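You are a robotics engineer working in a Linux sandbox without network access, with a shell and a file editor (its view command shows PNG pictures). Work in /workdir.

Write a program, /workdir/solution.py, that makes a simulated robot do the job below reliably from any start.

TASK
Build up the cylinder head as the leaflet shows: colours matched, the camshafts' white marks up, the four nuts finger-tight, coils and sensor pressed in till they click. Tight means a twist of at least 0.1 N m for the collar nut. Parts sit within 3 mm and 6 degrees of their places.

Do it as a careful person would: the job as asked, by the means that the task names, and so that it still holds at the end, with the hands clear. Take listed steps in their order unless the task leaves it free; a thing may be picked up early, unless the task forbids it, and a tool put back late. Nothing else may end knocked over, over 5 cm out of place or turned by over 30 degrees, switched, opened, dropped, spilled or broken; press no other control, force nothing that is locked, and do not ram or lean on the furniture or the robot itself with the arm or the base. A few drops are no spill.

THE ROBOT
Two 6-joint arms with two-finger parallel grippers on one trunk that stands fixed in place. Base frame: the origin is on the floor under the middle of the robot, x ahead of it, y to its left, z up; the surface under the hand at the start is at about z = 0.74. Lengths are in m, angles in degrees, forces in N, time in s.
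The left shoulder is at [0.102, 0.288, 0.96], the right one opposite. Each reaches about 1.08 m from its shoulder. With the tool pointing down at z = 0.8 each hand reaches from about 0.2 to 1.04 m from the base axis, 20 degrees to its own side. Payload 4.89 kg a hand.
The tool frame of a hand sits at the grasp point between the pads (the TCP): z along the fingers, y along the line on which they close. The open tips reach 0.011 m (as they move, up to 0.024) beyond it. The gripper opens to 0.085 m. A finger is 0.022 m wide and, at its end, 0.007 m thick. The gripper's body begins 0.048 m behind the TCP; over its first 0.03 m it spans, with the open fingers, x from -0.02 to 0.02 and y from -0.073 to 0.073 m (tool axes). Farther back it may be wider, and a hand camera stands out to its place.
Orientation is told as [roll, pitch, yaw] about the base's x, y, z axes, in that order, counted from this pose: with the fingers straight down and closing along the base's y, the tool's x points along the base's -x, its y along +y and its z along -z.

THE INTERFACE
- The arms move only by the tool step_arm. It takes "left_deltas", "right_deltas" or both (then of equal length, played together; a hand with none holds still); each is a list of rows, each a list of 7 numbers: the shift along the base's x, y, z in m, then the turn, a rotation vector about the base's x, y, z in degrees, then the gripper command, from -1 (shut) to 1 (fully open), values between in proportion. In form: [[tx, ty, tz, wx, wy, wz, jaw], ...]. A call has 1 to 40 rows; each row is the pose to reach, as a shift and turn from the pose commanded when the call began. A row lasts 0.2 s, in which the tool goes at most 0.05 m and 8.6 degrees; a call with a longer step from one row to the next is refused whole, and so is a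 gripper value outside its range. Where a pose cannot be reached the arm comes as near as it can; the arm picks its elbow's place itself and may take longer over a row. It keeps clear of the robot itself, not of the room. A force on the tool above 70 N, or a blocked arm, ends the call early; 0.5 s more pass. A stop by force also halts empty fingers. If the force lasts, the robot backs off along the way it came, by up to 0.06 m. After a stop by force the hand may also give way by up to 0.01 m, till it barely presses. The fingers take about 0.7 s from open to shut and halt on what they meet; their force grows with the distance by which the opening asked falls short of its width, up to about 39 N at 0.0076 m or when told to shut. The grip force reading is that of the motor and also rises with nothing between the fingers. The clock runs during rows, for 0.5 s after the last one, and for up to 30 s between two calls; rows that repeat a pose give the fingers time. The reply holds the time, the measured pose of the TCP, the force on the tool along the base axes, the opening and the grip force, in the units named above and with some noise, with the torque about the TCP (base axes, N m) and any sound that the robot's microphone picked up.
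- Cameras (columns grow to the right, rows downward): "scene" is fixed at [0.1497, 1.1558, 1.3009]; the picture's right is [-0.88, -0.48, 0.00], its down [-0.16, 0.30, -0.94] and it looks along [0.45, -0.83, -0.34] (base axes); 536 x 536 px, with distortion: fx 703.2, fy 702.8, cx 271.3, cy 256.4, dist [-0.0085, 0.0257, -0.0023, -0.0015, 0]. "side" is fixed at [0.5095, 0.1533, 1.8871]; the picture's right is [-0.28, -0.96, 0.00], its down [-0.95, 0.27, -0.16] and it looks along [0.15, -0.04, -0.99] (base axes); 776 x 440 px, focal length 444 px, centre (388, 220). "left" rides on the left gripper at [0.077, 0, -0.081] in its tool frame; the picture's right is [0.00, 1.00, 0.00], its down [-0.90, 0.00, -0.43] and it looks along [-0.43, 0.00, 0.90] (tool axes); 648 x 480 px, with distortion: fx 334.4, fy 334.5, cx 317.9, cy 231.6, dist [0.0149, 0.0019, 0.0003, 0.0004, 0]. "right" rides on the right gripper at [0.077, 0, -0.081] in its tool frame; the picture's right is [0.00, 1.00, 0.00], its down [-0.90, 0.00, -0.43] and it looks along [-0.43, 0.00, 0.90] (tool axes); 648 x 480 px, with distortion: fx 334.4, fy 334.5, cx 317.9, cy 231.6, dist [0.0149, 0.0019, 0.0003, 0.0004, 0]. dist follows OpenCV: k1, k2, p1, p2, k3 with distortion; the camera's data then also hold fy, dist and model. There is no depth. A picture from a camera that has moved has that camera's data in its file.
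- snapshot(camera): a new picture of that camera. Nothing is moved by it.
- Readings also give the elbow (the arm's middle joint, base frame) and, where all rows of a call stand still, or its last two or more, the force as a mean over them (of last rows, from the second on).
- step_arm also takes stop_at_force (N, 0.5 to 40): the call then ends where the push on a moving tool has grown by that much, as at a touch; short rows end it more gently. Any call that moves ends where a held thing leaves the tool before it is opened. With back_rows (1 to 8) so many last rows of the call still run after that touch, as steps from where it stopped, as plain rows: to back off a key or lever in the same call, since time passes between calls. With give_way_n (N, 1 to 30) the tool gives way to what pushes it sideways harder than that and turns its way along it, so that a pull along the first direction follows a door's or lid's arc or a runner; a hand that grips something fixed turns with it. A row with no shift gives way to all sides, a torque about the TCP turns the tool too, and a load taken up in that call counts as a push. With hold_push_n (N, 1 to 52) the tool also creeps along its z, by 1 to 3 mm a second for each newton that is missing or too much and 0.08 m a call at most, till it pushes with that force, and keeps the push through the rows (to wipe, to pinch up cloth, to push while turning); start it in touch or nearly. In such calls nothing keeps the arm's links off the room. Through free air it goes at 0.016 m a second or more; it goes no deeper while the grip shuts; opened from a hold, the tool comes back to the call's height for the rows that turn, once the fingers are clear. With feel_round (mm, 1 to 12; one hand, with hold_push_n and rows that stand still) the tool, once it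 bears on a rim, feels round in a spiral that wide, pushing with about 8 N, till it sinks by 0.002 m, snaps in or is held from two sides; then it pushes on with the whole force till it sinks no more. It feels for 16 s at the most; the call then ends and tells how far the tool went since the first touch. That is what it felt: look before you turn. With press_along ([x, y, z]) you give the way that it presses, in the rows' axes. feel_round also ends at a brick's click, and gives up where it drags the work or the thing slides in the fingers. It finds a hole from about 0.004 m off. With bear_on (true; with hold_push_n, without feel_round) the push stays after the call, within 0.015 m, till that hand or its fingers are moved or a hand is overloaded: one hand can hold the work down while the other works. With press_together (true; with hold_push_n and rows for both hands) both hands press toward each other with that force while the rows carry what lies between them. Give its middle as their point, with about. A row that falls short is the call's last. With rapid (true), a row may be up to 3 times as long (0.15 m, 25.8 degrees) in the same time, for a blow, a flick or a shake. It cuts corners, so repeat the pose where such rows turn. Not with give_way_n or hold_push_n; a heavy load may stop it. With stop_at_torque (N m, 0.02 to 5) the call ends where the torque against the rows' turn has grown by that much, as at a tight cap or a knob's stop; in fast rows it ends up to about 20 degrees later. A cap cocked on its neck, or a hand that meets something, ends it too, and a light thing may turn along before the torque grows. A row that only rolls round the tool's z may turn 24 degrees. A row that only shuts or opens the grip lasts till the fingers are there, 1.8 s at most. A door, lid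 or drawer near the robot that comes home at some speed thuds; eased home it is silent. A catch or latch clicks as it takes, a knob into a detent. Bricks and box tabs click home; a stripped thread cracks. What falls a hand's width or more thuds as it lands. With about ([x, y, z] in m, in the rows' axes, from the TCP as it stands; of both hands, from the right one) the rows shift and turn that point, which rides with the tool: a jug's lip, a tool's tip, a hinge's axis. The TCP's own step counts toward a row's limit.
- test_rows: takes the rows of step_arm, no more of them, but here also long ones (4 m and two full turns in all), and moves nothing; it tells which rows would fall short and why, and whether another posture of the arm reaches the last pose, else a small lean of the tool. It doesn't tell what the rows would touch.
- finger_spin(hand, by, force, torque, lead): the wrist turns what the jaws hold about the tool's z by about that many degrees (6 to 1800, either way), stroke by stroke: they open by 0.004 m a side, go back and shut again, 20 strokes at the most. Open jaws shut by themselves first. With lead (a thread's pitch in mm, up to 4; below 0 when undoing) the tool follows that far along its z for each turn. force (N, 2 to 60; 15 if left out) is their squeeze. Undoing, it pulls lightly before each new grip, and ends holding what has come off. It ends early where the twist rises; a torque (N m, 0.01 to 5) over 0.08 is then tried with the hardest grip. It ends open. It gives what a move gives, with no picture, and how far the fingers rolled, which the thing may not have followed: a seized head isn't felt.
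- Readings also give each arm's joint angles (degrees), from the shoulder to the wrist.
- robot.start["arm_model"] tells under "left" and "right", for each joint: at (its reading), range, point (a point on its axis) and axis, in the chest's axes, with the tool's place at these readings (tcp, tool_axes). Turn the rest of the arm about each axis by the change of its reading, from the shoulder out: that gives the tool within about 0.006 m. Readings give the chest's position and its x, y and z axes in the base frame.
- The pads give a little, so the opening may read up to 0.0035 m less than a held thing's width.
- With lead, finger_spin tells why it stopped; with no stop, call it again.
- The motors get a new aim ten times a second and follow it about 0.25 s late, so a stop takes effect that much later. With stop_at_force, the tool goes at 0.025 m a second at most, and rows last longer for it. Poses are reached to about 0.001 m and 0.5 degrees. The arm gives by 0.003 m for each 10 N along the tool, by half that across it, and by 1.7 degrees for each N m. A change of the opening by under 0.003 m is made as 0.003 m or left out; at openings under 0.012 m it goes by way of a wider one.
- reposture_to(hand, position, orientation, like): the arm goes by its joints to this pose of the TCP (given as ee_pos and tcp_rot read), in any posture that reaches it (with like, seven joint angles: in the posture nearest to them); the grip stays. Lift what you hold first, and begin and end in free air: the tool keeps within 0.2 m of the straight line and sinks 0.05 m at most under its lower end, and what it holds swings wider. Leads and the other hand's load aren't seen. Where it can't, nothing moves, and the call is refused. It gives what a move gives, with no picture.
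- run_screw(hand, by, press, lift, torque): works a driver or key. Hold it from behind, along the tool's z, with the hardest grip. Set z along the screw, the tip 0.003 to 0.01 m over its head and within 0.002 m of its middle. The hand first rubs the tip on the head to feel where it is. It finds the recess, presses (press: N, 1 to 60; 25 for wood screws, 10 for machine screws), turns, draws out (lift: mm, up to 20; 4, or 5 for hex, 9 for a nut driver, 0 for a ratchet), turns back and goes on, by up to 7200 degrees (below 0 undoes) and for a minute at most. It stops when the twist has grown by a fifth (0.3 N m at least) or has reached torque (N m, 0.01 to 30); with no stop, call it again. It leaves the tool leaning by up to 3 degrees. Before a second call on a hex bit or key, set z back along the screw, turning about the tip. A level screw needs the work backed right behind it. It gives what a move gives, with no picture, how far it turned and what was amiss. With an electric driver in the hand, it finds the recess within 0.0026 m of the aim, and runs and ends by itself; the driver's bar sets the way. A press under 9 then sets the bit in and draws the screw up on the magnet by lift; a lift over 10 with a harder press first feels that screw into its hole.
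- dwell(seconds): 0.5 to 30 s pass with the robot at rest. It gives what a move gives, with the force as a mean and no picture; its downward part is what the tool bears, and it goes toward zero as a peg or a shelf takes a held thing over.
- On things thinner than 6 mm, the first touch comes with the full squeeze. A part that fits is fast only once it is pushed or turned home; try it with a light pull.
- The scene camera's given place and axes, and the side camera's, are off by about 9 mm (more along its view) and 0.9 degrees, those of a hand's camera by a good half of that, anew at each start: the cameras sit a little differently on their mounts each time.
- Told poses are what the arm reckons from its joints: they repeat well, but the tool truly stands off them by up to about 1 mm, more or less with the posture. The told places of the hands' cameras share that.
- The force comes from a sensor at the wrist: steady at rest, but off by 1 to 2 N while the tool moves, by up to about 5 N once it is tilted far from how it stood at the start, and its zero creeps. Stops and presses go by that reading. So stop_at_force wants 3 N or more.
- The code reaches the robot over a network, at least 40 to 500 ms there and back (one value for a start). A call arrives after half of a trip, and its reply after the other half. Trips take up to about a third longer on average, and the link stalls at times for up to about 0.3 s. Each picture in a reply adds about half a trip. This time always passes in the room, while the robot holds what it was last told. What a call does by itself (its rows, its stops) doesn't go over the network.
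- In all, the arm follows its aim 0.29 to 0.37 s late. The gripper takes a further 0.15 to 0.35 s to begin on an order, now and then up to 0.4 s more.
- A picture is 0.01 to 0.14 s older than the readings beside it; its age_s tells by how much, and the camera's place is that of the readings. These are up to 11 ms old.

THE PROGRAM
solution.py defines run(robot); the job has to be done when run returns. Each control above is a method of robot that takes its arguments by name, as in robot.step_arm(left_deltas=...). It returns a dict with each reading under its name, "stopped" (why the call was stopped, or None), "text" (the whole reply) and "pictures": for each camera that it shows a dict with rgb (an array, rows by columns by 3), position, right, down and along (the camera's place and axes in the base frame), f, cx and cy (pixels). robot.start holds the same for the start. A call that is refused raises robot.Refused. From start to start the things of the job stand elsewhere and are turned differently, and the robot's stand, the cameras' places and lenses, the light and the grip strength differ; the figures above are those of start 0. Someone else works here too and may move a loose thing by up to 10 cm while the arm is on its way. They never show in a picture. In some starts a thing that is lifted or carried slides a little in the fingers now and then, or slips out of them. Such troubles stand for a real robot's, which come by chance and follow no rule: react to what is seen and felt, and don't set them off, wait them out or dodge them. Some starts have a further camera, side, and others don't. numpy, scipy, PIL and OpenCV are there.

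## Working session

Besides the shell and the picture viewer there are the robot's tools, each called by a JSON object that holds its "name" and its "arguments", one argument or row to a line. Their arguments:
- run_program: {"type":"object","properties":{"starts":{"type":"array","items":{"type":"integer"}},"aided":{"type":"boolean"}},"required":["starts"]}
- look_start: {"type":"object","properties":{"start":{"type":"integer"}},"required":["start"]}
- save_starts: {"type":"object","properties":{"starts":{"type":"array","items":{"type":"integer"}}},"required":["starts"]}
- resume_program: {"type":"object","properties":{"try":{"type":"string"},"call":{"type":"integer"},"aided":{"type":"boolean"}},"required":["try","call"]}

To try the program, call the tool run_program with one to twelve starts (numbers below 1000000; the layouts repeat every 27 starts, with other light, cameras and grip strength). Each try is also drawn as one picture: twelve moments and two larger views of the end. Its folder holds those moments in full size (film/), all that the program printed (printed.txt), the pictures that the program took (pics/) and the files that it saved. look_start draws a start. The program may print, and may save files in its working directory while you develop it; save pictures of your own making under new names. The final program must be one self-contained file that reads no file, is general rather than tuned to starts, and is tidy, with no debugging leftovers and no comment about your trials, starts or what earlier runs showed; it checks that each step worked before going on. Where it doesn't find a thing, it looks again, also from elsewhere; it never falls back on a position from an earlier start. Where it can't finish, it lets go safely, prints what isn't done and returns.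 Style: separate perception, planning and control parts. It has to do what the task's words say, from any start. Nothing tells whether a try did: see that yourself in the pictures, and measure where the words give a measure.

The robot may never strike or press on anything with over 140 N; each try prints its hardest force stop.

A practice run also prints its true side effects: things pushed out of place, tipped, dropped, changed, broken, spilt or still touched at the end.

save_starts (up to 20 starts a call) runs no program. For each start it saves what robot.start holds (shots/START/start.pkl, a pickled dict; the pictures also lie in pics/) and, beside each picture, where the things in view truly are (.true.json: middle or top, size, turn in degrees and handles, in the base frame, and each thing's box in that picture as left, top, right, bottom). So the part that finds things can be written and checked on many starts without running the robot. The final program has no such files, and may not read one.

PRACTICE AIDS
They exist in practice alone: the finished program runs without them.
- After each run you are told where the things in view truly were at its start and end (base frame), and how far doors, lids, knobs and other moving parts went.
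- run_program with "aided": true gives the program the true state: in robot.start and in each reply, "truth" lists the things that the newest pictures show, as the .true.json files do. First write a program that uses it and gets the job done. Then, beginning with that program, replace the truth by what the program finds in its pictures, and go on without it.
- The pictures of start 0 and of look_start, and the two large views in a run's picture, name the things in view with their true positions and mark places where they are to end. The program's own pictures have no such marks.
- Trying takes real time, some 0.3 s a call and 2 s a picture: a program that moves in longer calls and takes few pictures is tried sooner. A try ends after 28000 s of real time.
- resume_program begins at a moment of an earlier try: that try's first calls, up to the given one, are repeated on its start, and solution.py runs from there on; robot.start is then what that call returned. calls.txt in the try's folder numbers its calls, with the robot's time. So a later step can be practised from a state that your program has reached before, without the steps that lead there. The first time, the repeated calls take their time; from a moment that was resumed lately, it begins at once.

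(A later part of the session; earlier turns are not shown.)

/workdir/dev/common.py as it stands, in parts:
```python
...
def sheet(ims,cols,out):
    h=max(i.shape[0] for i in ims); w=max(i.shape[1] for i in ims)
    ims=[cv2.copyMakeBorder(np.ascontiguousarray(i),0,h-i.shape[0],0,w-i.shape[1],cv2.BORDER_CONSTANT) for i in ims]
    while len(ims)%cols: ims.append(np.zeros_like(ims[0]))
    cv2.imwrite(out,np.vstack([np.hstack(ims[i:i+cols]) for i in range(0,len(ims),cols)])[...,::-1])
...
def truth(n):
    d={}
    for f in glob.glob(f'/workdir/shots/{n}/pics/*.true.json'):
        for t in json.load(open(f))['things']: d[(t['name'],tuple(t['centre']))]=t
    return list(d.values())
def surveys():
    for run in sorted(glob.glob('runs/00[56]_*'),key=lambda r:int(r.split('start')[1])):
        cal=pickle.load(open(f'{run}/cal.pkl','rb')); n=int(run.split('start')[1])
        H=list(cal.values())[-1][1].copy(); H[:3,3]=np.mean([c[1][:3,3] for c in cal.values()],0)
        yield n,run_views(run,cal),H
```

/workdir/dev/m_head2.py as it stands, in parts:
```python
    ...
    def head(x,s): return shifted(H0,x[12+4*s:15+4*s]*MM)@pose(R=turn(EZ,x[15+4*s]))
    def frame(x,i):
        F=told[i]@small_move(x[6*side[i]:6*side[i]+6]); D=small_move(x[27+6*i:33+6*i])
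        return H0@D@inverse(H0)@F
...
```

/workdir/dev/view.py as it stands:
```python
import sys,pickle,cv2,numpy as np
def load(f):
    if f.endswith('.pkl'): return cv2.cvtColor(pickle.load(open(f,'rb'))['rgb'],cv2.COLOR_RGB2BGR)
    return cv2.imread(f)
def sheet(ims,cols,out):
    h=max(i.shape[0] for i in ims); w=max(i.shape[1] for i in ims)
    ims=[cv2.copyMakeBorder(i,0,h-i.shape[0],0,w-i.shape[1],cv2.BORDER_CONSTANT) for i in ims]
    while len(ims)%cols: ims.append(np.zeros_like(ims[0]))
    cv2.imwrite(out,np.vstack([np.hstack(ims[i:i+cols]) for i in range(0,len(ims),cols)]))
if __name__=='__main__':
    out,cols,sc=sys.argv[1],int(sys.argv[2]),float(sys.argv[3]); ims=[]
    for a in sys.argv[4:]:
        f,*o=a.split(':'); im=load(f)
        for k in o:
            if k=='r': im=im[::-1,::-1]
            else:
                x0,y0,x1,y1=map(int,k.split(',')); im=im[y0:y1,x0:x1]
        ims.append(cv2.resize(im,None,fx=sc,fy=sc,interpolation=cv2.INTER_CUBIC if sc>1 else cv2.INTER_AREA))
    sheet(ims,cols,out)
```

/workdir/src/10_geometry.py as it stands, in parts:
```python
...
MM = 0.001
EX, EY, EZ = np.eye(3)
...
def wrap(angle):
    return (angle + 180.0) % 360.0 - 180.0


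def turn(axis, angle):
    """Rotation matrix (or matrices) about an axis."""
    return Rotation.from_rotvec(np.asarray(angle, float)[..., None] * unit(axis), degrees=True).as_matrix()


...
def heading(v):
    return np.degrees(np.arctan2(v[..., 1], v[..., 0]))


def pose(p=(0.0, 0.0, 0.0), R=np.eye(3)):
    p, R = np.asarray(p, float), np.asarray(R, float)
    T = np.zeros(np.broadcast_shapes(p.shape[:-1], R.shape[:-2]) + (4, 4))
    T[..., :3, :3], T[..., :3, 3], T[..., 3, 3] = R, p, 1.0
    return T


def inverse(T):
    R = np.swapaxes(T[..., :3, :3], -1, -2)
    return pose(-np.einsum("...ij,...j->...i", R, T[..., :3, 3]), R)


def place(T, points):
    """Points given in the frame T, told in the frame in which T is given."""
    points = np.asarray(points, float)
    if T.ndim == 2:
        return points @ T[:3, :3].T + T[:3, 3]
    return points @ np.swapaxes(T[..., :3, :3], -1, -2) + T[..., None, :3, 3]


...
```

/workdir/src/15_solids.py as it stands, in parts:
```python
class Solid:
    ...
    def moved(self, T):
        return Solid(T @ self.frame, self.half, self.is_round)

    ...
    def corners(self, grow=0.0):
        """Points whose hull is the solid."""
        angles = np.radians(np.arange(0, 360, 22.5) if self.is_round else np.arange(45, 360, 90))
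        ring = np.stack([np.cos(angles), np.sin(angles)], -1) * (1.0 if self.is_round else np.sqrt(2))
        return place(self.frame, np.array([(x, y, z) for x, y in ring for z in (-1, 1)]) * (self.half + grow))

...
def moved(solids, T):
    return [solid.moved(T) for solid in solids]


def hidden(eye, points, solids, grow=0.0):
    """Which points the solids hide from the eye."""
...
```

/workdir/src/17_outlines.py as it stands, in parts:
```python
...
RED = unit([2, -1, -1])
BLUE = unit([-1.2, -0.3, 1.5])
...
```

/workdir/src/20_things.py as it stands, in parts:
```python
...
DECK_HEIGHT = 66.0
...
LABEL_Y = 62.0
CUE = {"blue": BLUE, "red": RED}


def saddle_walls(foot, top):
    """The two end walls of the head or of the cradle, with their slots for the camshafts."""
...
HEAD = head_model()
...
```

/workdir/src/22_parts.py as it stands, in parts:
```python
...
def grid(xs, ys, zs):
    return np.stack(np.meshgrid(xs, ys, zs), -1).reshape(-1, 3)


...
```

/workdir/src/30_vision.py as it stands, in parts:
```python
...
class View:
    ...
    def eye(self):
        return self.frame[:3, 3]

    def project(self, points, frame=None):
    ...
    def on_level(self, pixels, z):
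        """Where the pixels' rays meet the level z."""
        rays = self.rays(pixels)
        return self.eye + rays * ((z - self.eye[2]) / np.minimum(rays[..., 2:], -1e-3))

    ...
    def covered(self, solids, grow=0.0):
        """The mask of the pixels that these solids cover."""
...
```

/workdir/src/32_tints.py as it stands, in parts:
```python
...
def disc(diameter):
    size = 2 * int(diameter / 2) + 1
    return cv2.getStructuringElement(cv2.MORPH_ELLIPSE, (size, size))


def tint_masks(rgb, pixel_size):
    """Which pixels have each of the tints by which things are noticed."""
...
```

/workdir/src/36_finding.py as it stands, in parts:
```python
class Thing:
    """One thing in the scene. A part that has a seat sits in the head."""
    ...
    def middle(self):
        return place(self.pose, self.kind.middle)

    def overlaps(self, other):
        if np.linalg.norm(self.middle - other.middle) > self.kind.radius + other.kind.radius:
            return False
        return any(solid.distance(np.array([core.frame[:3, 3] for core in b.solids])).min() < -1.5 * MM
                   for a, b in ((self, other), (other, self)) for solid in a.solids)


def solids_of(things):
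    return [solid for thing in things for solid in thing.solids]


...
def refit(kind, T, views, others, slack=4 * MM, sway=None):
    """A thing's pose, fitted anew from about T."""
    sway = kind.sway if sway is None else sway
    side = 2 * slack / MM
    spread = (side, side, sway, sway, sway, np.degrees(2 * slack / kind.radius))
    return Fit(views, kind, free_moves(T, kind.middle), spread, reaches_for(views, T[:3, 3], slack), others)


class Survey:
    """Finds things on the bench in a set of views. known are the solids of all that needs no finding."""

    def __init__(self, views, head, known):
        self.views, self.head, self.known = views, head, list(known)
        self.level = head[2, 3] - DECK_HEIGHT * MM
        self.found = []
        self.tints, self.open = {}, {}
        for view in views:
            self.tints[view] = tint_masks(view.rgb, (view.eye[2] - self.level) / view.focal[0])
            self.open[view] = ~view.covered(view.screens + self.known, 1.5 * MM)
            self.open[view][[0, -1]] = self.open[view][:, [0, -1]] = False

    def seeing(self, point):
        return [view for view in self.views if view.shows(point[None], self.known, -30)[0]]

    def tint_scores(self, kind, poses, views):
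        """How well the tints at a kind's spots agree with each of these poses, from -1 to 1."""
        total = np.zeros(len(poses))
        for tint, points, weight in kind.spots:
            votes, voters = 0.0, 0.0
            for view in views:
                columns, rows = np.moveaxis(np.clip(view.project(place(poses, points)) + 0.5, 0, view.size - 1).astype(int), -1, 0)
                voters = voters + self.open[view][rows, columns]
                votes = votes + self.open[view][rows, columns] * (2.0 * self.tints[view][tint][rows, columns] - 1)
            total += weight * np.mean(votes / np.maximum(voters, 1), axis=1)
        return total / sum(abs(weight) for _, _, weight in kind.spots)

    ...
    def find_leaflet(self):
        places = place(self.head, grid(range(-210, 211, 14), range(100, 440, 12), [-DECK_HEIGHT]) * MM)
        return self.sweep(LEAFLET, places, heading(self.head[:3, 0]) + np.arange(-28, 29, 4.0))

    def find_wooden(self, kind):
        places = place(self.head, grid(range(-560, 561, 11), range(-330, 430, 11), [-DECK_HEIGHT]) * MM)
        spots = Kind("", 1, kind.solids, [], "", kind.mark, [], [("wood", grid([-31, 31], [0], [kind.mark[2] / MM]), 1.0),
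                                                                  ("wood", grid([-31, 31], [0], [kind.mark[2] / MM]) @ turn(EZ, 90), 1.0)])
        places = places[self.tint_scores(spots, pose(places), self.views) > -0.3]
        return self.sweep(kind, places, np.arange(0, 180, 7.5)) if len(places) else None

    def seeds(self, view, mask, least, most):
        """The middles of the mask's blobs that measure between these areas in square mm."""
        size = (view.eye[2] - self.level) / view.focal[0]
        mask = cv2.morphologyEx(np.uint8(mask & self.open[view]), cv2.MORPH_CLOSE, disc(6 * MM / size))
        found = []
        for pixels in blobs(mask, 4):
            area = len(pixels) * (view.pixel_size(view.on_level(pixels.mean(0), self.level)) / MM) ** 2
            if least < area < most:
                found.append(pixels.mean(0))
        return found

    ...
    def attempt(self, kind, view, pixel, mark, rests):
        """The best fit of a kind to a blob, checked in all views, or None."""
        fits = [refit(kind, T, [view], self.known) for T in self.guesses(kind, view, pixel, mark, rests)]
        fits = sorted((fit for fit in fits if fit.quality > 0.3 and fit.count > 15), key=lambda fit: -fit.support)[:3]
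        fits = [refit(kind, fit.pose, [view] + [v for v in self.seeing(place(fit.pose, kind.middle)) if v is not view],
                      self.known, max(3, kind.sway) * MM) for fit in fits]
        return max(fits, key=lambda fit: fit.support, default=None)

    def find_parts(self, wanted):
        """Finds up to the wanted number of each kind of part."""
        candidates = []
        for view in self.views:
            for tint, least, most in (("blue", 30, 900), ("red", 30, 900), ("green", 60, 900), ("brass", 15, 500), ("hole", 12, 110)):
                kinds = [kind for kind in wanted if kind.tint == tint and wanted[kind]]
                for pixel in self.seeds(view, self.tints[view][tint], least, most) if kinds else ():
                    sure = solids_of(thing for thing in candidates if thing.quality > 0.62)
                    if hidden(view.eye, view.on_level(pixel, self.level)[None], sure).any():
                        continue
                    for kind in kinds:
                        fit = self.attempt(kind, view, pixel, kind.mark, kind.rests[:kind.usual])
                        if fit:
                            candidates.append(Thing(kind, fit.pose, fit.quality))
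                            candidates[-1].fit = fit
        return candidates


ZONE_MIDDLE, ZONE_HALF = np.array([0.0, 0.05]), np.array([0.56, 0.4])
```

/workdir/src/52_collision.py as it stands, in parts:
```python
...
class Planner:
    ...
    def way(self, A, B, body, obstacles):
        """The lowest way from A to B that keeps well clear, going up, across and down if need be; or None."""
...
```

```bash
cd /workdir && python3 - <<'E'
s=open('src/36_finding.py').read()
a=s.index('    def find_parts'); b=s.index('ZONE_MIDDLE, ZONE_HALF =')
s=s[:a]+'''    def find_parts(self, wanted, fixed):
        """Up to the wanted number of each kind of part. fixed are the things whose places are known."""
        candidates = []
        for view in self.views:
            for tint, least, most in SEED_AREAS:
                kinds = [kind for kind in wanted if kind.tint == tint and wanted[kind]]
                for pixel in self.seeds(view, self.tints[view][tint], least, most) if kinds else ():
                    sure = solids_of(thing for thing in candidates if thing.quality > 0.62)
                    if not hidden(view.eye, view.on_level(pixel, self.level)[None], sure).any():
                        candidates += [thing for kind in kinds
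                                       for thing in self.attempt(kind, view, pixel, kind.mark, kind.rests[:kind.usual])]
        found = best_of(candidates, wanted, fixed, 0.5)
        for view in self.views:
            left_over = ~self.tints[view]["bench"] & ~view.covered(solids_of(found + fixed), 3 * MM)
            left_over = cv2.morphologyEx(np.uint8(left_over), cv2.MORPH_OPEN, disc(3)) > 0
            for pixel in self.seeds(view, left_over, 60, 4500):
                kinds = [kind for kind in wanted if sum(thing.kind is kind for thing in found) < wanted[kind]]
                found = best_of(found + [thing for kind in kinds if kind.radius < 0.08
                                         for thing in self.attempt(kind, view, pixel, kind.middle, kind.rests)
                                         if thing.quality > 0.58], wanted, fixed, 0.5)
        return found + best_of(candidates, {kind: wanted[kind] - sum(thing.kind is kind for thing in found)
                                            for kind in CAMSHAFTS.values() if kind in wanted}, fixed + found, 0.38)


def best_of(candidates, wanted, fixed, least):
    """The best candidates that don't get in each other's way."""
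    chosen = []
    for thing in sorted(candidates, key=lambda thing: -thing.quality):
        if (thing.quality > least and sum(other.kind is thing.kind for other in chosen) < wanted.get(thing.kind, 0)
                and not any(thing.overlaps(other) for other in chosen + fixed)):
            chosen.append(thing)
    return chosen


SEED_AREAS = (("blue", 30, 900), ("red", 30, 900), ("green", 60, 900), ("brass", 15, 500), ("hole", 12, 130))
'''+s[b:]
s=s.replace('''        return max(fits, key=lambda fit: fit.support, default=None)
''','''        return [Thing(kind, fit.pose, fit.support / (fit.count + 10)) for fit in fits]
''').replace('"""The best fit of a kind to a blob, checked in all views, or None."""','"""The best fits of a kind to a blob, checked in all views."""')
open('src/36_finding.py','w').write(s)
E
cat >> dev/common.py <<'E'
def draw(view,things,sc=1):
    im=cv2.resize(view.raw,None,fx=sc,fy=sc,interpolation=cv2.INTER_CUBIC)
    for t in things:
        for s in t.solids:
            P=s.corners()
            if ((P-view.eye)@view.frame[:3,2]).min()<0.03: continue
            cv2.polylines(im,[cv2.convexHull(np.int32(np.round(((view.project(P)+0.5)*sc-0.5)*16)))],True,(255,255,0),1,cv2.LINE_AA,4)
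    return im
E
cat > dev/t_find.py <<'E'
exec(open('dev/common.py').read())
sel=list(map(int,sys.argv[1:])); W={}
for n,views,H in surveys():
    if sel and n not in sel: continue
    t0=time.time(); views=views[:6]; known=moved(HEAD.solids,H)
    S=Survey(views,H,known); L=S.find_leaflet()
    rel=lambda T:(place(inverse(H),T[:3,3])[:2]*1000).round().tolist()+[round(wrap(heading(T[:3,0])-heading(H[:3,0])))]
    S=Survey(views,H,known+(L.solids if L else [])); B=S.find_wooden(BLOCK); C=S.find_wooden(CRADLE)
    found=S.find_parts({k:k.count for k in PARTS},[x for x in(B,C) if x])
    print(n,[(x.kind.name,rel(x.pose),round(float(x.quality),2)) if x else None for x in (L,B,C)],round(time.time()-t0,1))
    tr=truth(n); o={}
    for c in found:
        d=[np.linalg.norm(c.middle[:2]-t['centre'][:2]) for t in tr if c.kind.name.split()[-1] in t['name'] and c.kind.name.split()[0] in t['name']]
        o.setdefault(c.kind,[]).append(f"{c.quality:.2f}"+(f"[{min(d)*1000:.0f}]" if d and min(d)>0.0035 else ''))
    print('    ',' | '.join(k.name+' '+' '.join(o.get(k,[]))+(' MISSING' if len(o.get(k,[]))<k.count else '') for k in PARTS))
    W[n]=(H,[(t.kind.name,t.pose) for t in found+[x for x in(L,B,C) if x]])
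    sheet([draw(v,found+[x for x in(L,B,C) if x]) for v in views],3,f'pics/f{n}.png')
if not sel: pickle.dump(W,open('dev/worlds.pkl','wb'))
E
python3 dev/t_find.py
```

```text
0 [('leaflet', [-118.0, 261.0, -17], 0.72), ('block', [320.0, 41.0, 90], 0.9), ('cradle', [-289.0, 54.0, -179], 0.58)] 5.5
     blue tappet 0.81 0.78 0.69 0.66 | red tappet 0.77 0.74 0.64 0.62 | blue camshaft 0.57 | red camshaft 0.58 | bridge 0.88 0.78 | nut 0.85 0.75 0.74 0.63 | sensor 0.67 | coil 0.81 0.63
1 [('leaflet', [-113.0, 264.0, 7], 0.78), ('block', [320.0, 40.0, 90], 0.89), ('cradle', [-274.0, 99.0, -168], 0.93)] 4.4
     blue tappet 0.84 0.84 0.83 0.83 | red tappet 0.89 0.88 0.82 0.81 | blue camshaft 0.62 | red camshaft 0.69 | bridge 0.79 0.79 | nut 0.80 0.79 0.74 0.69 | sensor 0.63 | coil 0.72 0.68
2 [('leaflet', [-2.0, 289.0, -7], 0.65), ('block', [321.0, 40.0, 90], 0.67), ('cradle', [-296.0, 81.0, -179], 0.71)] 6.7
     blue tappet 0.78 0.73 0.69 0.68 | red tappet 0.75 0.75 0.68 0.62 | blue camshaft 0.55 | red camshaft 0.50 | bridge 0.84 0.61 | nut 0.64 0.61 0.59 0.53 | sensor 0.61 | coil 0.75 0.62
3 [('leaflet', [-23.0, 276.0, -16], 0.87), ('block', [320.0, 39.0, 90], 0.86), None] 4.9
     blue tappet 0.86 0.83 0.79 0.78 | red tappet 0.86 0.77 0.72 0.69 | blue camshaft 0.68 | red camshaft 0.59 | bridge 0.73 0.68 | nut 0.75 0.68 0.64 0.64 | sensor 0.54 | coil 0.71 0.68
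4 [('leaflet', [87.0, 274.0, 1], 0.7), ('block', [320.0, 37.0, 90], 0.97), ('cradle', [-259.0, 75.0, 174], 0.63)] 6.0
     blue tappet 0.82 0.79 0.64 0.63 | red tappet 0.88 0.82 0.72 0.69 | blue camshaft 0.54 | red camshaft 0.50 | bridge 0.90 0.88 | nut 0.76 0.76 0.73 0.64 | sensor 0.69 | coil 0.82 0.72
7 [('leaflet', [30.0, 292.0, 9], 0.7), ('block', [320.0, 40.0, 90], 0.99), None] 4.5
     blue tappet 0.86 0.83 0.77 0.73 | red tappet 0.84 0.83 0.82 0.72 | blue camshaft 0.64 | red camshaft 0.64 | bridge 0.86 0.82 | nut 0.85 0.74 0.70 0.66 | sensor 0.70 | coil 0.83 0.76
8 [('leaflet', [-39.0, 291.0, 1], 0.83), ('block', [-282.0, 62.0, -180], 0.3), ('cradle', [-274.0, 50.0, 179], 0.92)] 5.5
     blue tappet 0.86 0.81 0.75 0.69 | red tappet 0.86 0.86 0.78 0.73 | blue camshaft 0.62 | red camshaft 0.72 | bridge 0.78 0.71 | nut 0.77 0.74 0.74 0.72 | sensor 0.71 | coil 0.78 0.63
10 [('leaflet', [-27.0, 268.0, -5], 0.8), ('block', [320.0, 40.0, -90], 0.8), ('cradle', [-279.0, 133.0, 179], 0.92)] 6.6
     blue tappet 0.85 0.85 0.84 0.69 | red tappet 0.87 0.81 0.73 MISSING | blue camshaft 0.58 | red camshaft 0.68 | bridge 0.76 0.72 | nut 0.75 0.67 0.66 0.59 | sensor 0.67 | coil 0.79 0.58
13 [('leaflet', [-65.0, 265.0, -9], 0.8), ('block', [320.0, 40.0, 90], 0.94), ('cradle', [-253.0, 68.0, 162], 0.92)] 5.4
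     blue tappet 0.87 0.86 0.86 0.86 | red tappet 0.89 0.80 0.80 0.70 | blue camshaft 0.63 | red camshaft 0.70 | bridge 0.82 0.76 | nut 0.76 0.74 0.71 0.66 | sensor 0.76 | coil 0.81 MISSING
14 [('leaflet', [78.0, 254.0, 3], 0.77), ('block', [355.0, -9.0, 86], 0.88), ('cradle', [-270.0, 54.0, -176], 0.92)] 5.4
     blue tappet 0.88 0.83 0.82 0.81 | red tappet 0.90 0.89 0.85 0.79 | blue camshaft 0.60 | red camshaft 0.69 | bridge 0.72 0.64 | nut 0.65 0.64 0.64 0.61 | sensor 0.57 | coil 0.74 0.69
15 [('leaflet', [57.0, 272.0, -4], 0.76), ('block', [227.0, 14.0, 107], 0.92), ('cradle', [-275.0, 75.0, 180], 0.89)] 5.5
     blue tappet 0.83 0.77 0.75 0.72 | red tappet 0.87 0.83 0.78 0.77 | blue camshaft 0.66 | red camshaft 0.59 | bridge 0.79 0.72 | nut 0.80 0.70 0.63 0.58 | sensor 0.71 | coil 0.64 0.59
16 [('leaflet', [-10.0, 287.0, 1], 0.79), ('block', [321.0, 40.0, 90], 0.92), ('cradle', [-293.0, 69.0, 171], 0.9)] 5.2
     blue tappet 0.80 0.75 0.72 0.69 | red tappet 0.82 0.79 0.75 0.73 | blue camshaft 0.64 | red camshaft 0.43 | bridge 0.83 0.78 | nut 0.71 0.71 0.68 0.66 | sensor 0.61 | coil 0.73 0.68
17 [('leaflet', [71.0, 235.0, -5], 0.74), ('block', [320.0, 40.0, 90], 0.88), ('cradle', [-275.0, 76.0, 180], 0.87)] 5.5
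     blue tappet 0.87 0.82 0.82 0.80 | red tappet 0.87 0.84 0.84 0.83 | blue camshaft 0.70 | red camshaft 0.62 | bridge 0.78 0.71 | nut 0.63 0.63 0.62 0.61 | sensor 0.64 | coil 0.71 0.61
25 [('leaflet', [3.0, 243.0, 0], 0.69), ('block', [319.0, 41.0, 90], 0.97), ('cradle', [-275.0, 75.0, -180], 0.83)] 6.2
     blue tappet 0.76 0.74 0.73 0.73 | red tappet 0.91 0.81 0.79 0.78 | blue camshaft 0.62 | red camshaft 0.52 | bridge 0.89 0.87 | nut 0.82 0.73 0.72 0.68 | sensor 0.57 | coil 0.77 0.74
```

```bash
cd /workdir && python3 dev/view.py pics/a.png 2 0.5 pics/f3.png pics/f8.png pics/f10.png pics/f13.png
```

```text
(no output)
```

View /workdir/pics/a.png

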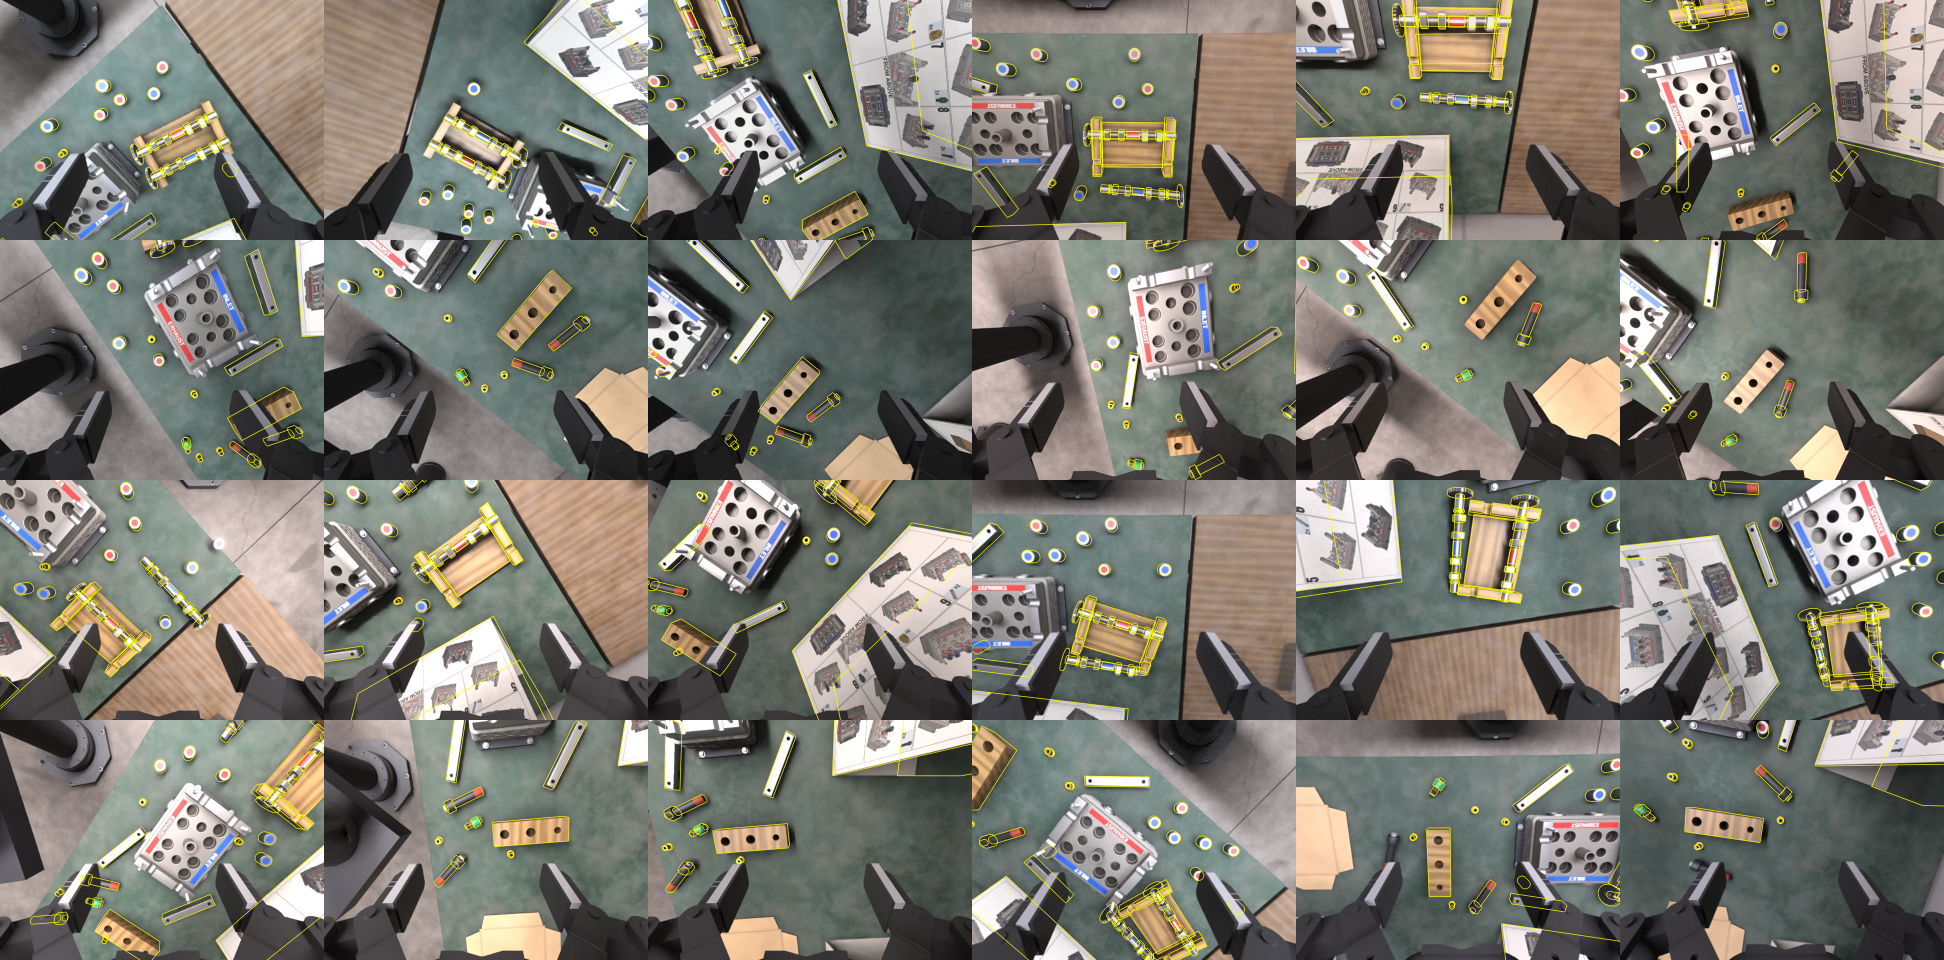

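```bash
cd /workdir && python3 - <<'E'
s=open('src/36_finding.py').read()
a=s.index('    def tint_scores'); b=s.index('    def seeds')
s=s[:a]+'''    def votes(self, tint, points, views):
        """Whether the views show the tint at these points, from -1 to 1; 0 where none shows the point."""
        votes, voters = 0.0, 0.0
        for view in views:
            columns, rows = np.moveaxis(np.clip(view.project(points) + 0.5, 0, view.size - 1).astype(int), -1, 0)
            voters = voters + self.open[view][rows, columns]
            votes = votes + self.open[view][rows, columns] * (2.0 * self.tints[view][tint][rows, columns] - 1)
        return votes / np.maximum(voters, 1)

    def tint_scores(self, kind, poses, views):
        """How well the tints at a kind's spots agree with each of these poses, from -1 to 1."""
        total = sum(weight * self.votes(tint, place(poses, points), views).mean(1) for tint, points, weight in kind.spots)
        return total / sum(abs(weight) for _, _, weight in kind.spots)

    def in_zone(self, points):
        local = place(inverse(self.head), points)[..., :2] / MM
        return ((local > ZONE[:, 0]) & (local < ZONE[:, 1])).all(-1)

    def sweep(self, kind, places, yaws):
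        """Finds a large thing by trying it at all these places and headings."""
        poses = pose(places[:, None], turn(EZ, yaws)[None]).reshape(-1, 4, 4)
        scores = np.concatenate([self.tint_scores(kind, batch, self.views)
                                 for batch in np.array_split(poses, len(poses) // 2000 + 1)])
        found = []
        while len(found) < 8 and scores.max() > 0.25:
            best = poses[np.argmax(scores)]
            scores[(np.linalg.norm(poses[:, :3, 3] - best[:3, 3], axis=1) < 0.02 * (1 + len(found)))] = -1
            fit = refit(kind, best, self.views, self.known, 10 * MM)
            found.append(Thing(kind, fit.pose, fit.quality * self.tint_scores(kind, fit.pose[None], self.views)[0]))
        return max((thing for thing in found if thing.quality > 0.16), key=lambda thing: thing.quality, default=None)

    def find_leaflet(self):
        places = place(self.head, grid(range(-210, 211, 14), range(100, 440, 12), [-DECK_HEIGHT]) * MM)
        return self.sweep(LEAFLET, places, heading(self.head[:3, 0]) + np.arange(-28, 29, 4.0))

    def find_wooden(self, kind):
        places = zone_points(self.head, 11)
        near = places[:, None] + grid([-22, 0, 22], [-22, 0, 22], [kind.mark[2] / MM]) * MM
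        places = places[self.votes("wood", near, self.views).mean(1) > -0.4]
        return self.sweep(kind, places, np.arange(0, 180, 7.5)) if len(places) else None

'''+s[b:]
s=s[:s.index('ZONE_MIDDLE, ZONE_HALF =')].rstrip()+'\n\n\n'
s=s.replace('''class Survey:
''','''def zone_points(head, step):
    """Points on the bench all over the zone round the head."""
    return place(head, grid(*(np.arange(low + step / 2, high, step) for low, high in ZONE), [-DECK_HEIGHT]) * MM)


class Survey:
''')
s=s.replace('''        self.found = []
''','')
open('src/36_finding.py','w').write(s)
s=open('src/20_things.py').read()
s=s.replace('''CUE = {"blue": BLUE, "red": RED}
''','''CUE = {"blue": BLUE, "red": RED}
# The part of the bench that is searched and worked in, as limits along the head's x and y.
ZONE = np.array([(-560.0, 560.0), (-340.0, 440.0)])
''')
open('src/20_things.py','w').write(s)
s=open('dev/t_find.py').read()
s=s.replace("B=S.find_wooden(BLOCK); C=S.find_wooden(CRADLE)","C=S.find_wooden(CRADLE); B=Survey(views,H,S.known+(C.solids if C else [])).find_wooden(BLOCK)")
open('dev/t_find.py','w').write(s)
E
python3 dev/t_find.py | grep -v '^  '; python3 dev/view.py pics/a.png 2 1.5 runs/004_start0/g_0.pkl runs/004_start0/g_1.pkl
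```

```text
0 [('leaflet', [-118.0, 261.0, -17], 0.62), ('block', [320.0, 41.0, 90], 0.8), ('cradle', [-289.0, 54.0, -179], 0.51)] 7.1
1 [('leaflet', [-121.0, 264.0, 6], 0.55), ('block', [320.0, 40.0, 90], 0.75), ('cradle', [-274.0, 99.0, -168], 0.75)] 5.9
2 [('leaflet', [-2.0, 289.0, -7], 0.41), ('block', [321.0, 40.0, 90], 0.48), ('cradle', [-296.0, 81.0, -179], 0.51)] 8.2
3 [('leaflet', [-23.0, 276.0, -16], 0.51), ('block', [320.0, 39.0, 90], 0.76), ('cradle', [-260.0, 62.0, 168], 0.39)] 5.8
4 [('leaflet', [83.0, 274.0, 1], 0.37), ('block', [320.0, 37.0, 90], 0.86), ('cradle', [-259.0, 75.0, 174], 0.56)] 7.5
7 [('leaflet', [30.0, 292.0, 9], 0.34), None, ('cradle', [319.0, 29.0, 89], 0.17)] 5.7
8 [('leaflet', [-47.0, 290.0, 1], 0.51), ('block', [320.0, 40.0, 90], 0.58), ('cradle', [-274.0, 50.0, 179], 0.8)] 7.2
10 [('leaflet', [-27.0, 268.0, -5], 0.64), ('block', [320.0, 40.0, -90], 0.68), ('cradle', [-279.0, 133.0, 179], 0.7)] 7.6
13 [('leaflet', [-65.0, 265.0, -9], 0.58), ('block', [320.0, 40.0, 90], 0.82), ('cradle', [-253.0, 68.0, 162], 0.8)] 6.6
14 [('leaflet', [78.0, 254.0, 3], 0.5), ('block', [355.0, -9.0, 86], 0.8), ('cradle', [-270.0, 54.0, -176], 0.72)] 6.5
15 [('leaflet', [57.0, 272.0, -4], 0.43), ('block', [227.0, 14.0, 107], 0.83), ('cradle', [-275.0, 75.0, 180], 0.76)] 6.9
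16 [('leaflet', [-2.0, 288.0, 1], 0.51), ('block', [321.0, 40.0, 90], 0.79), ('cradle', [-293.0, 69.0, 171], 0.78)] 6.6
17 [('leaflet', [71.0, 235.0, -6], 0.49), ('block', [320.0, 40.0, 90], 0.68), ('cradle', [-275.0, 76.0, 180], 0.73)] 6.2
25 [('leaflet', [1.0, 243.0, 0], 0.4), ('block', [319.0, 41.0, 90], 0.67), ('cradle', [-275.0, 75.0, -180], 0.5)] 7.1
```

View /workdir/pics/a.png

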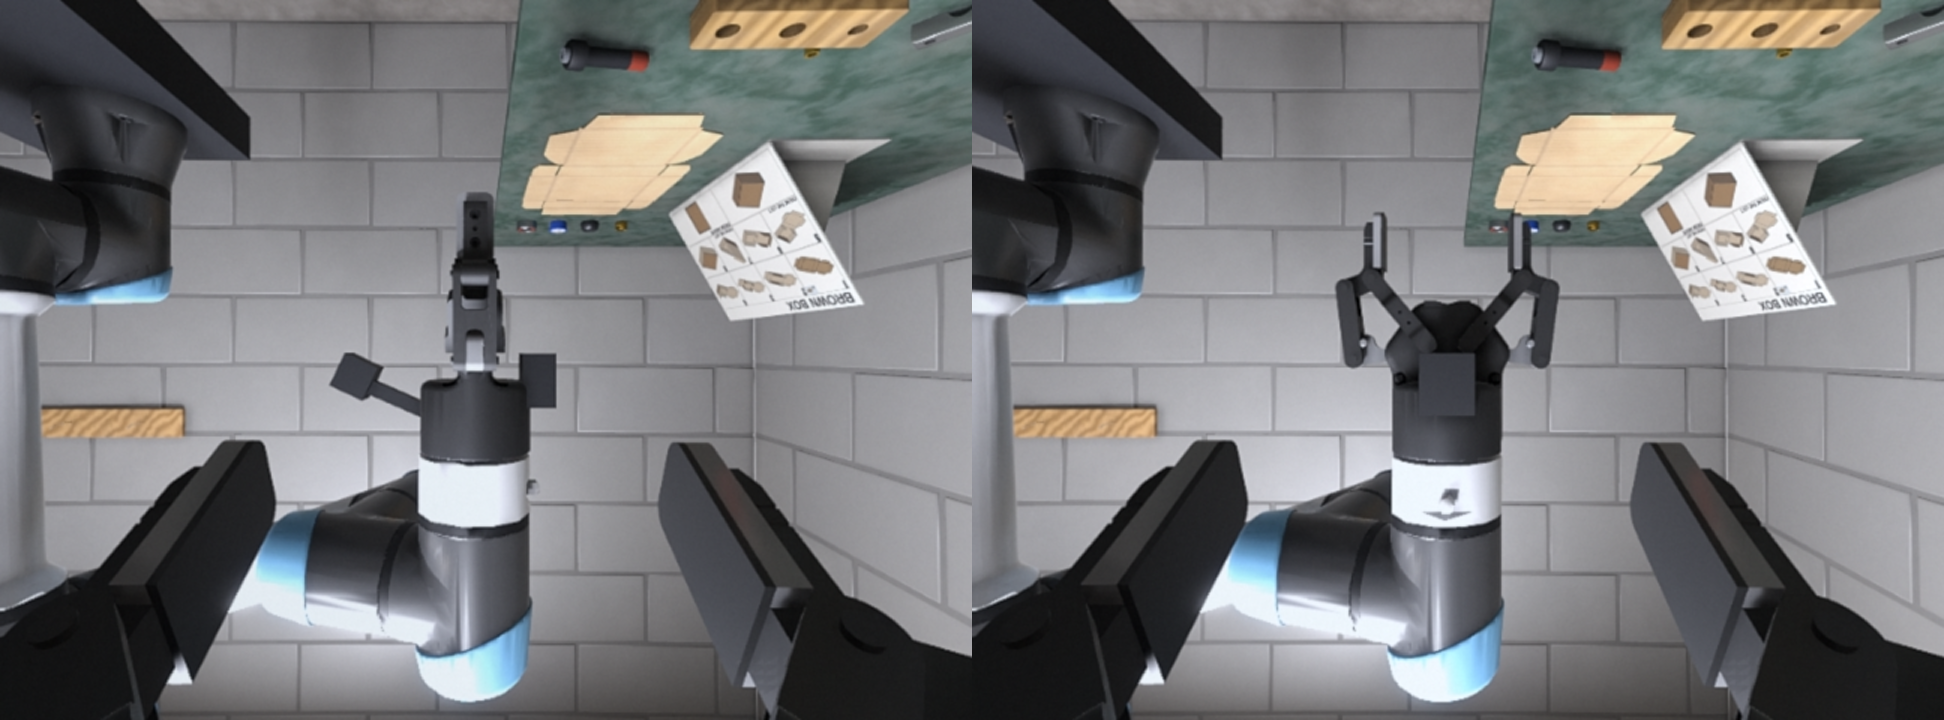

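```bash
cd /workdir && python3 - <<'E'
s=open('src/36_finding.py').read()
a=s.index('class Survey:'); b=s.index('    def seeing')
s=s[:a]+'''class Survey:
    """Finds things on the bench in a set of views. things are those whose places are known."""

    def __init__(self, views, head, things):
        self.views, self.head, self.level = views, head, head[2, 3] - DECK_HEIGHT * MM
        self.things, self.known, self.tints, self.open = [], moved(HEAD.solids, head), {}, {}
        for view in views:
            self.tints[view] = tint_masks(view.rgb, (view.eye[2] - self.level) / view.focal[0])
            self.open[view] = ~view.covered(view.screens + self.known, 1.5 * MM)
            self.open[view][[0, -1]] = self.open[view][:, [0, -1]] = False
        self.add(things)

    def add(self, things):
        self.things += things
        self.known += solids_of(things)
        for view in self.views:
            self.open[view] &= ~view.covered(solids_of(things), 1.5 * MM)

    def missing(self, kind):
        return kind.count - sum(thing.kind is kind for thing in self.things)

    def complete(self):
        """The known things and all others that the views show."""
        if self.missing(LEAFLET):
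            self.find_leaflet()
        candidates = self.tinted_parts()
        self.accept(candidates, 0.5)
        self.accept([thing for thing in candidates if thing.kind in CAMSHAFTS.values()], 0.38)
        for kind in (BLOCK, CRADLE):
            if self.missing(kind):
                self.find_wooden(kind)
        self.find_left_overs()
        return self.things

    def accept(self, candidates, least):
        """Takes on the best candidates that get in nothing's way."""
        for thing in sorted(candidates, key=lambda thing: -thing.quality):
            if thing.quality > least and self.missing(thing.kind) and not any(map(thing.overlaps, self.things)):
                self.add([thing])

'''+s[b:]
s=s.replace('''        return max((thing for thing in found if thing.quality > 0.16), key=lambda thing: thing.quality, default=None)
''','''        self.add(sorted((thing for thing in found if thing.quality > 0.24), key=lambda thing: -thing.quality)[:1])
''')
s=s.replace("        return self.sweep(LEAFLET","        self.sweep(LEAFLET").replace("        return self.sweep(kind, places, np.arange(0, 180, 7.5)) if len(places) else None","        if len(places):\n            self.sweep(kind, places, np.arange(0, 180, 7.5))")
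a=s.index('    def find_parts'); b=s.index('SEED_AREAS = ')
s=s[:a]+'''    def tinted_parts(self):
        """Candidates for the missing parts, resting as usual, at the blobs of their tints."""
        candidates = []
        for view in self.views:
            for tint, least, most in SEED_AREAS:
                kinds = [kind for kind in PARTS if kind.tint == tint and self.missing(kind)]
                for pixel in self.seeds(view, self.tints[view][tint], least, most) if kinds else ():
                    sure = solids_of(thing for thing in candidates if thing.quality > 0.62)
                    if not hidden(view.eye, view.on_level(pixel, self.level)[None], sure).any():
                        candidates += [thing for kind in kinds
                                       for thing in self.attempt(kind, view, pixel, kind.mark, kind.rests[:kind.usual])]
        return candidates

    def find_left_overs(self):
        """Tries the missing parts, resting in any way, on whatever else is not bench."""
        for view in self.views:
            left_over = cv2.morphologyEx(np.uint8(~self.tints[view]["bench"] & self.open[view]), cv2.MORPH_OPEN, disc(3))
            for pixel in self.seeds(view, left_over > 0, 60, 4500):
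                self.accept([thing for kind in PARTS if self.missing(kind) and kind.radius < 0.08
                             for thing in self.attempt(kind, view, pixel, kind.middle, kind.rests)], 0.58)

    def bench(self):
        """The outline of what the views show of the bench within the zone."""
        points = zone_points(self.head, 10)
        near = points[:, None] + grid([-4, 4], [-4, 4], [0]) * MM
        green = (self.votes("bench", near, self.views) > 0.5).all(1).reshape(-1, round(np.ptp(ZONE[0]) / 10))
        green = cv2.morphologyEx(np.uint8(green), cv2.MORPH_OPEN, np.ones((3, 3), np.uint8))
        return cv2.convexHull(np.float32(points[green.ravel() > 0, :2]))


'''+s[b:]
open('src/36_finding.py','w').write(s)
E
cat > dev/t_find.py <<'E'
exec(open('dev/common.py').read())
sel=list(map(int,sys.argv[1:])); W={}
for n,views,H in surveys():
    if sel and n not in sel: continue
    t0=time.time(); views=views[:6]; S=Survey(views,H,[]); found=S.complete()
    tr=truth(n); o={}
    for c in found:
        d=[np.linalg.norm(c.middle[:2]-t['centre'][:2]) for t in tr if c.kind.name.split()[-1] in t['name'] and c.kind.name.split()[0] in t['name']]
        o.setdefault(c.kind,[]).append(f"{c.quality:.2f}"+(f"[{min(d)*1000:.0f}]" if d and min(d)>0.0035 else ''))
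    b=place(inverse(H),np.c_[S.bench()[:,0],np.zeros(len(S.bench()))])[:,:2]*1000
    print(n,round(time.time()-t0,1),b.min(0).round(),b.max(0).round(),' | '.join(k.name+' '+' '.join(o.get(k,[]))+(' MISSING' if len(o.get(k,[]))<k.count else '') for k in PARTS+[LEAFLET,BLOCK,CRADLE] if k.count==1 or len(o.get(k,[]))<k.count))
    W[n]=(H,[(t.kind.name,t.pose) for t in found],S.bench())
    sheet([draw(v,found) for v in views],3,f'pics/f{n}.png')
if not sel: pickle.dump(W,open('dev/worlds.pkl','wb'))
E
python3 dev/t_find.py
```

```text
0 6.6 [-415. -215.] [555. 435.] blue camshaft 0.57 | red camshaft 0.58 | sensor 0.67 | leaflet 0.62 | block 0.80 | cradle 0.52
1 5.2 [-415. -205.] [555. 435.] blue camshaft 0.62 | red camshaft 0.69 | sensor 0.63 | leaflet 0.55 | block 0.75 | cradle 0.79
2 7.6 [-415. -205.] [555. 435.] blue camshaft 0.55 | red camshaft 0.50 | sensor 0.61 | leaflet 0.41 | block 0.48 | cradle 0.59
3 5.6 [-415. -215.] [555. 435.] blue camshaft 0.68 | red camshaft 0.59 | sensor 0.54 | leaflet 0.51 | block 0.76 | cradle 0.41
4 6.6 [-415. -215.] [555. 435.] blue camshaft 0.54 | red camshaft 0.50 | sensor 0.69 | leaflet 0.37 | block 0.88 | cradle 0.62
7 4.7 [-415. -215.] [555. 435.] blue camshaft 0.64 | red camshaft 0.64 | sensor 0.70 | leaflet 0.34 | block 0.82 | cradle 0.25
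8 6.3 [-415. -215.] [555. 435.] blue camshaft 0.62 | red camshaft 0.72 | sensor 0.71 | leaflet 0.51 | block 0.58 | cradle 0.82
10 7.9 [-415. -205.] [555. 435.] red tappet 0.87 0.81 0.73 MISSING | blue camshaft 0.58 | red camshaft 0.68 | sensor 0.67 | leaflet 0.64 | block 0.69 | cradle 0.77
13 6.4 [-415. -215.] [555. 435.] blue camshaft 0.63 | red camshaft 0.70 | sensor 0.76 | coil 0.81 MISSING | leaflet 0.58 | block 0.82 | cradle 0.77
14 6.1 [-415. -215.] [555. 435.] blue camshaft 0.60 | red camshaft 0.69 | sensor 0.57 | leaflet 0.50 | block 0.79 | cradle 0.73
15 6.1 [-415. -215.] [555. 435.] blue camshaft 0.66 | red camshaft 0.59 | sensor 0.71 | leaflet 0.43 | block 0.83 | cradle 0.80
16 5.7 [-415. -215.] [555. 435.] blue camshaft 0.64 | red camshaft 0.43 | sensor 0.61 | leaflet 0.51 | block 0.77 | cradle 0.81
17 5.7 [-415. -205.] [555. 435.] blue camshaft 0.70 | red camshaft 0.62 | sensor 0.64 | leaflet 0.49 | block 0.68 | cradle 0.79
25 6.6 [-415. -215.] [555. 435.] blue camshaft 0.62 | red camshaft 0.52 | sensor 0.57 | leaflet 0.40 | block 0.67 | cradle 0.45
```

```bash
cd /workdir && cat > dev/t_tint.py <<'E'
exec(open('dev/common.py').read())
col=dict(grey=(90,90,90),white=(255,255,255),wood=(150,90,30),red=(255,0,0),blue=(0,0,255),green=(0,255,0),brass=(255,255,0),hole=(255,0,255))
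ims=[]
for n,views,H in surveys():
    if n in (7,):
        f=cv2.imread(f'pics/f{n}.png')[...,::-1]
        ims+=[f[:480,648*i:648*(i+1)] for i in range(3)]
        for v in views[:3]:
            m=tint_masks(v.rgb,(v.eye[2]-0.75)/334); o=np.zeros_like(v.raw)
            for k,c in col.items(): o[m[k]]=c
            ims+=[o]
sheet([cv2.resize(i,None,fx=0.8,fy=0.8,interpolation=cv2.INTER_AREA) for i in ims],3,'pics/a.png')
E
python3 dev/t_tint.py
```

```text
(no output)
```

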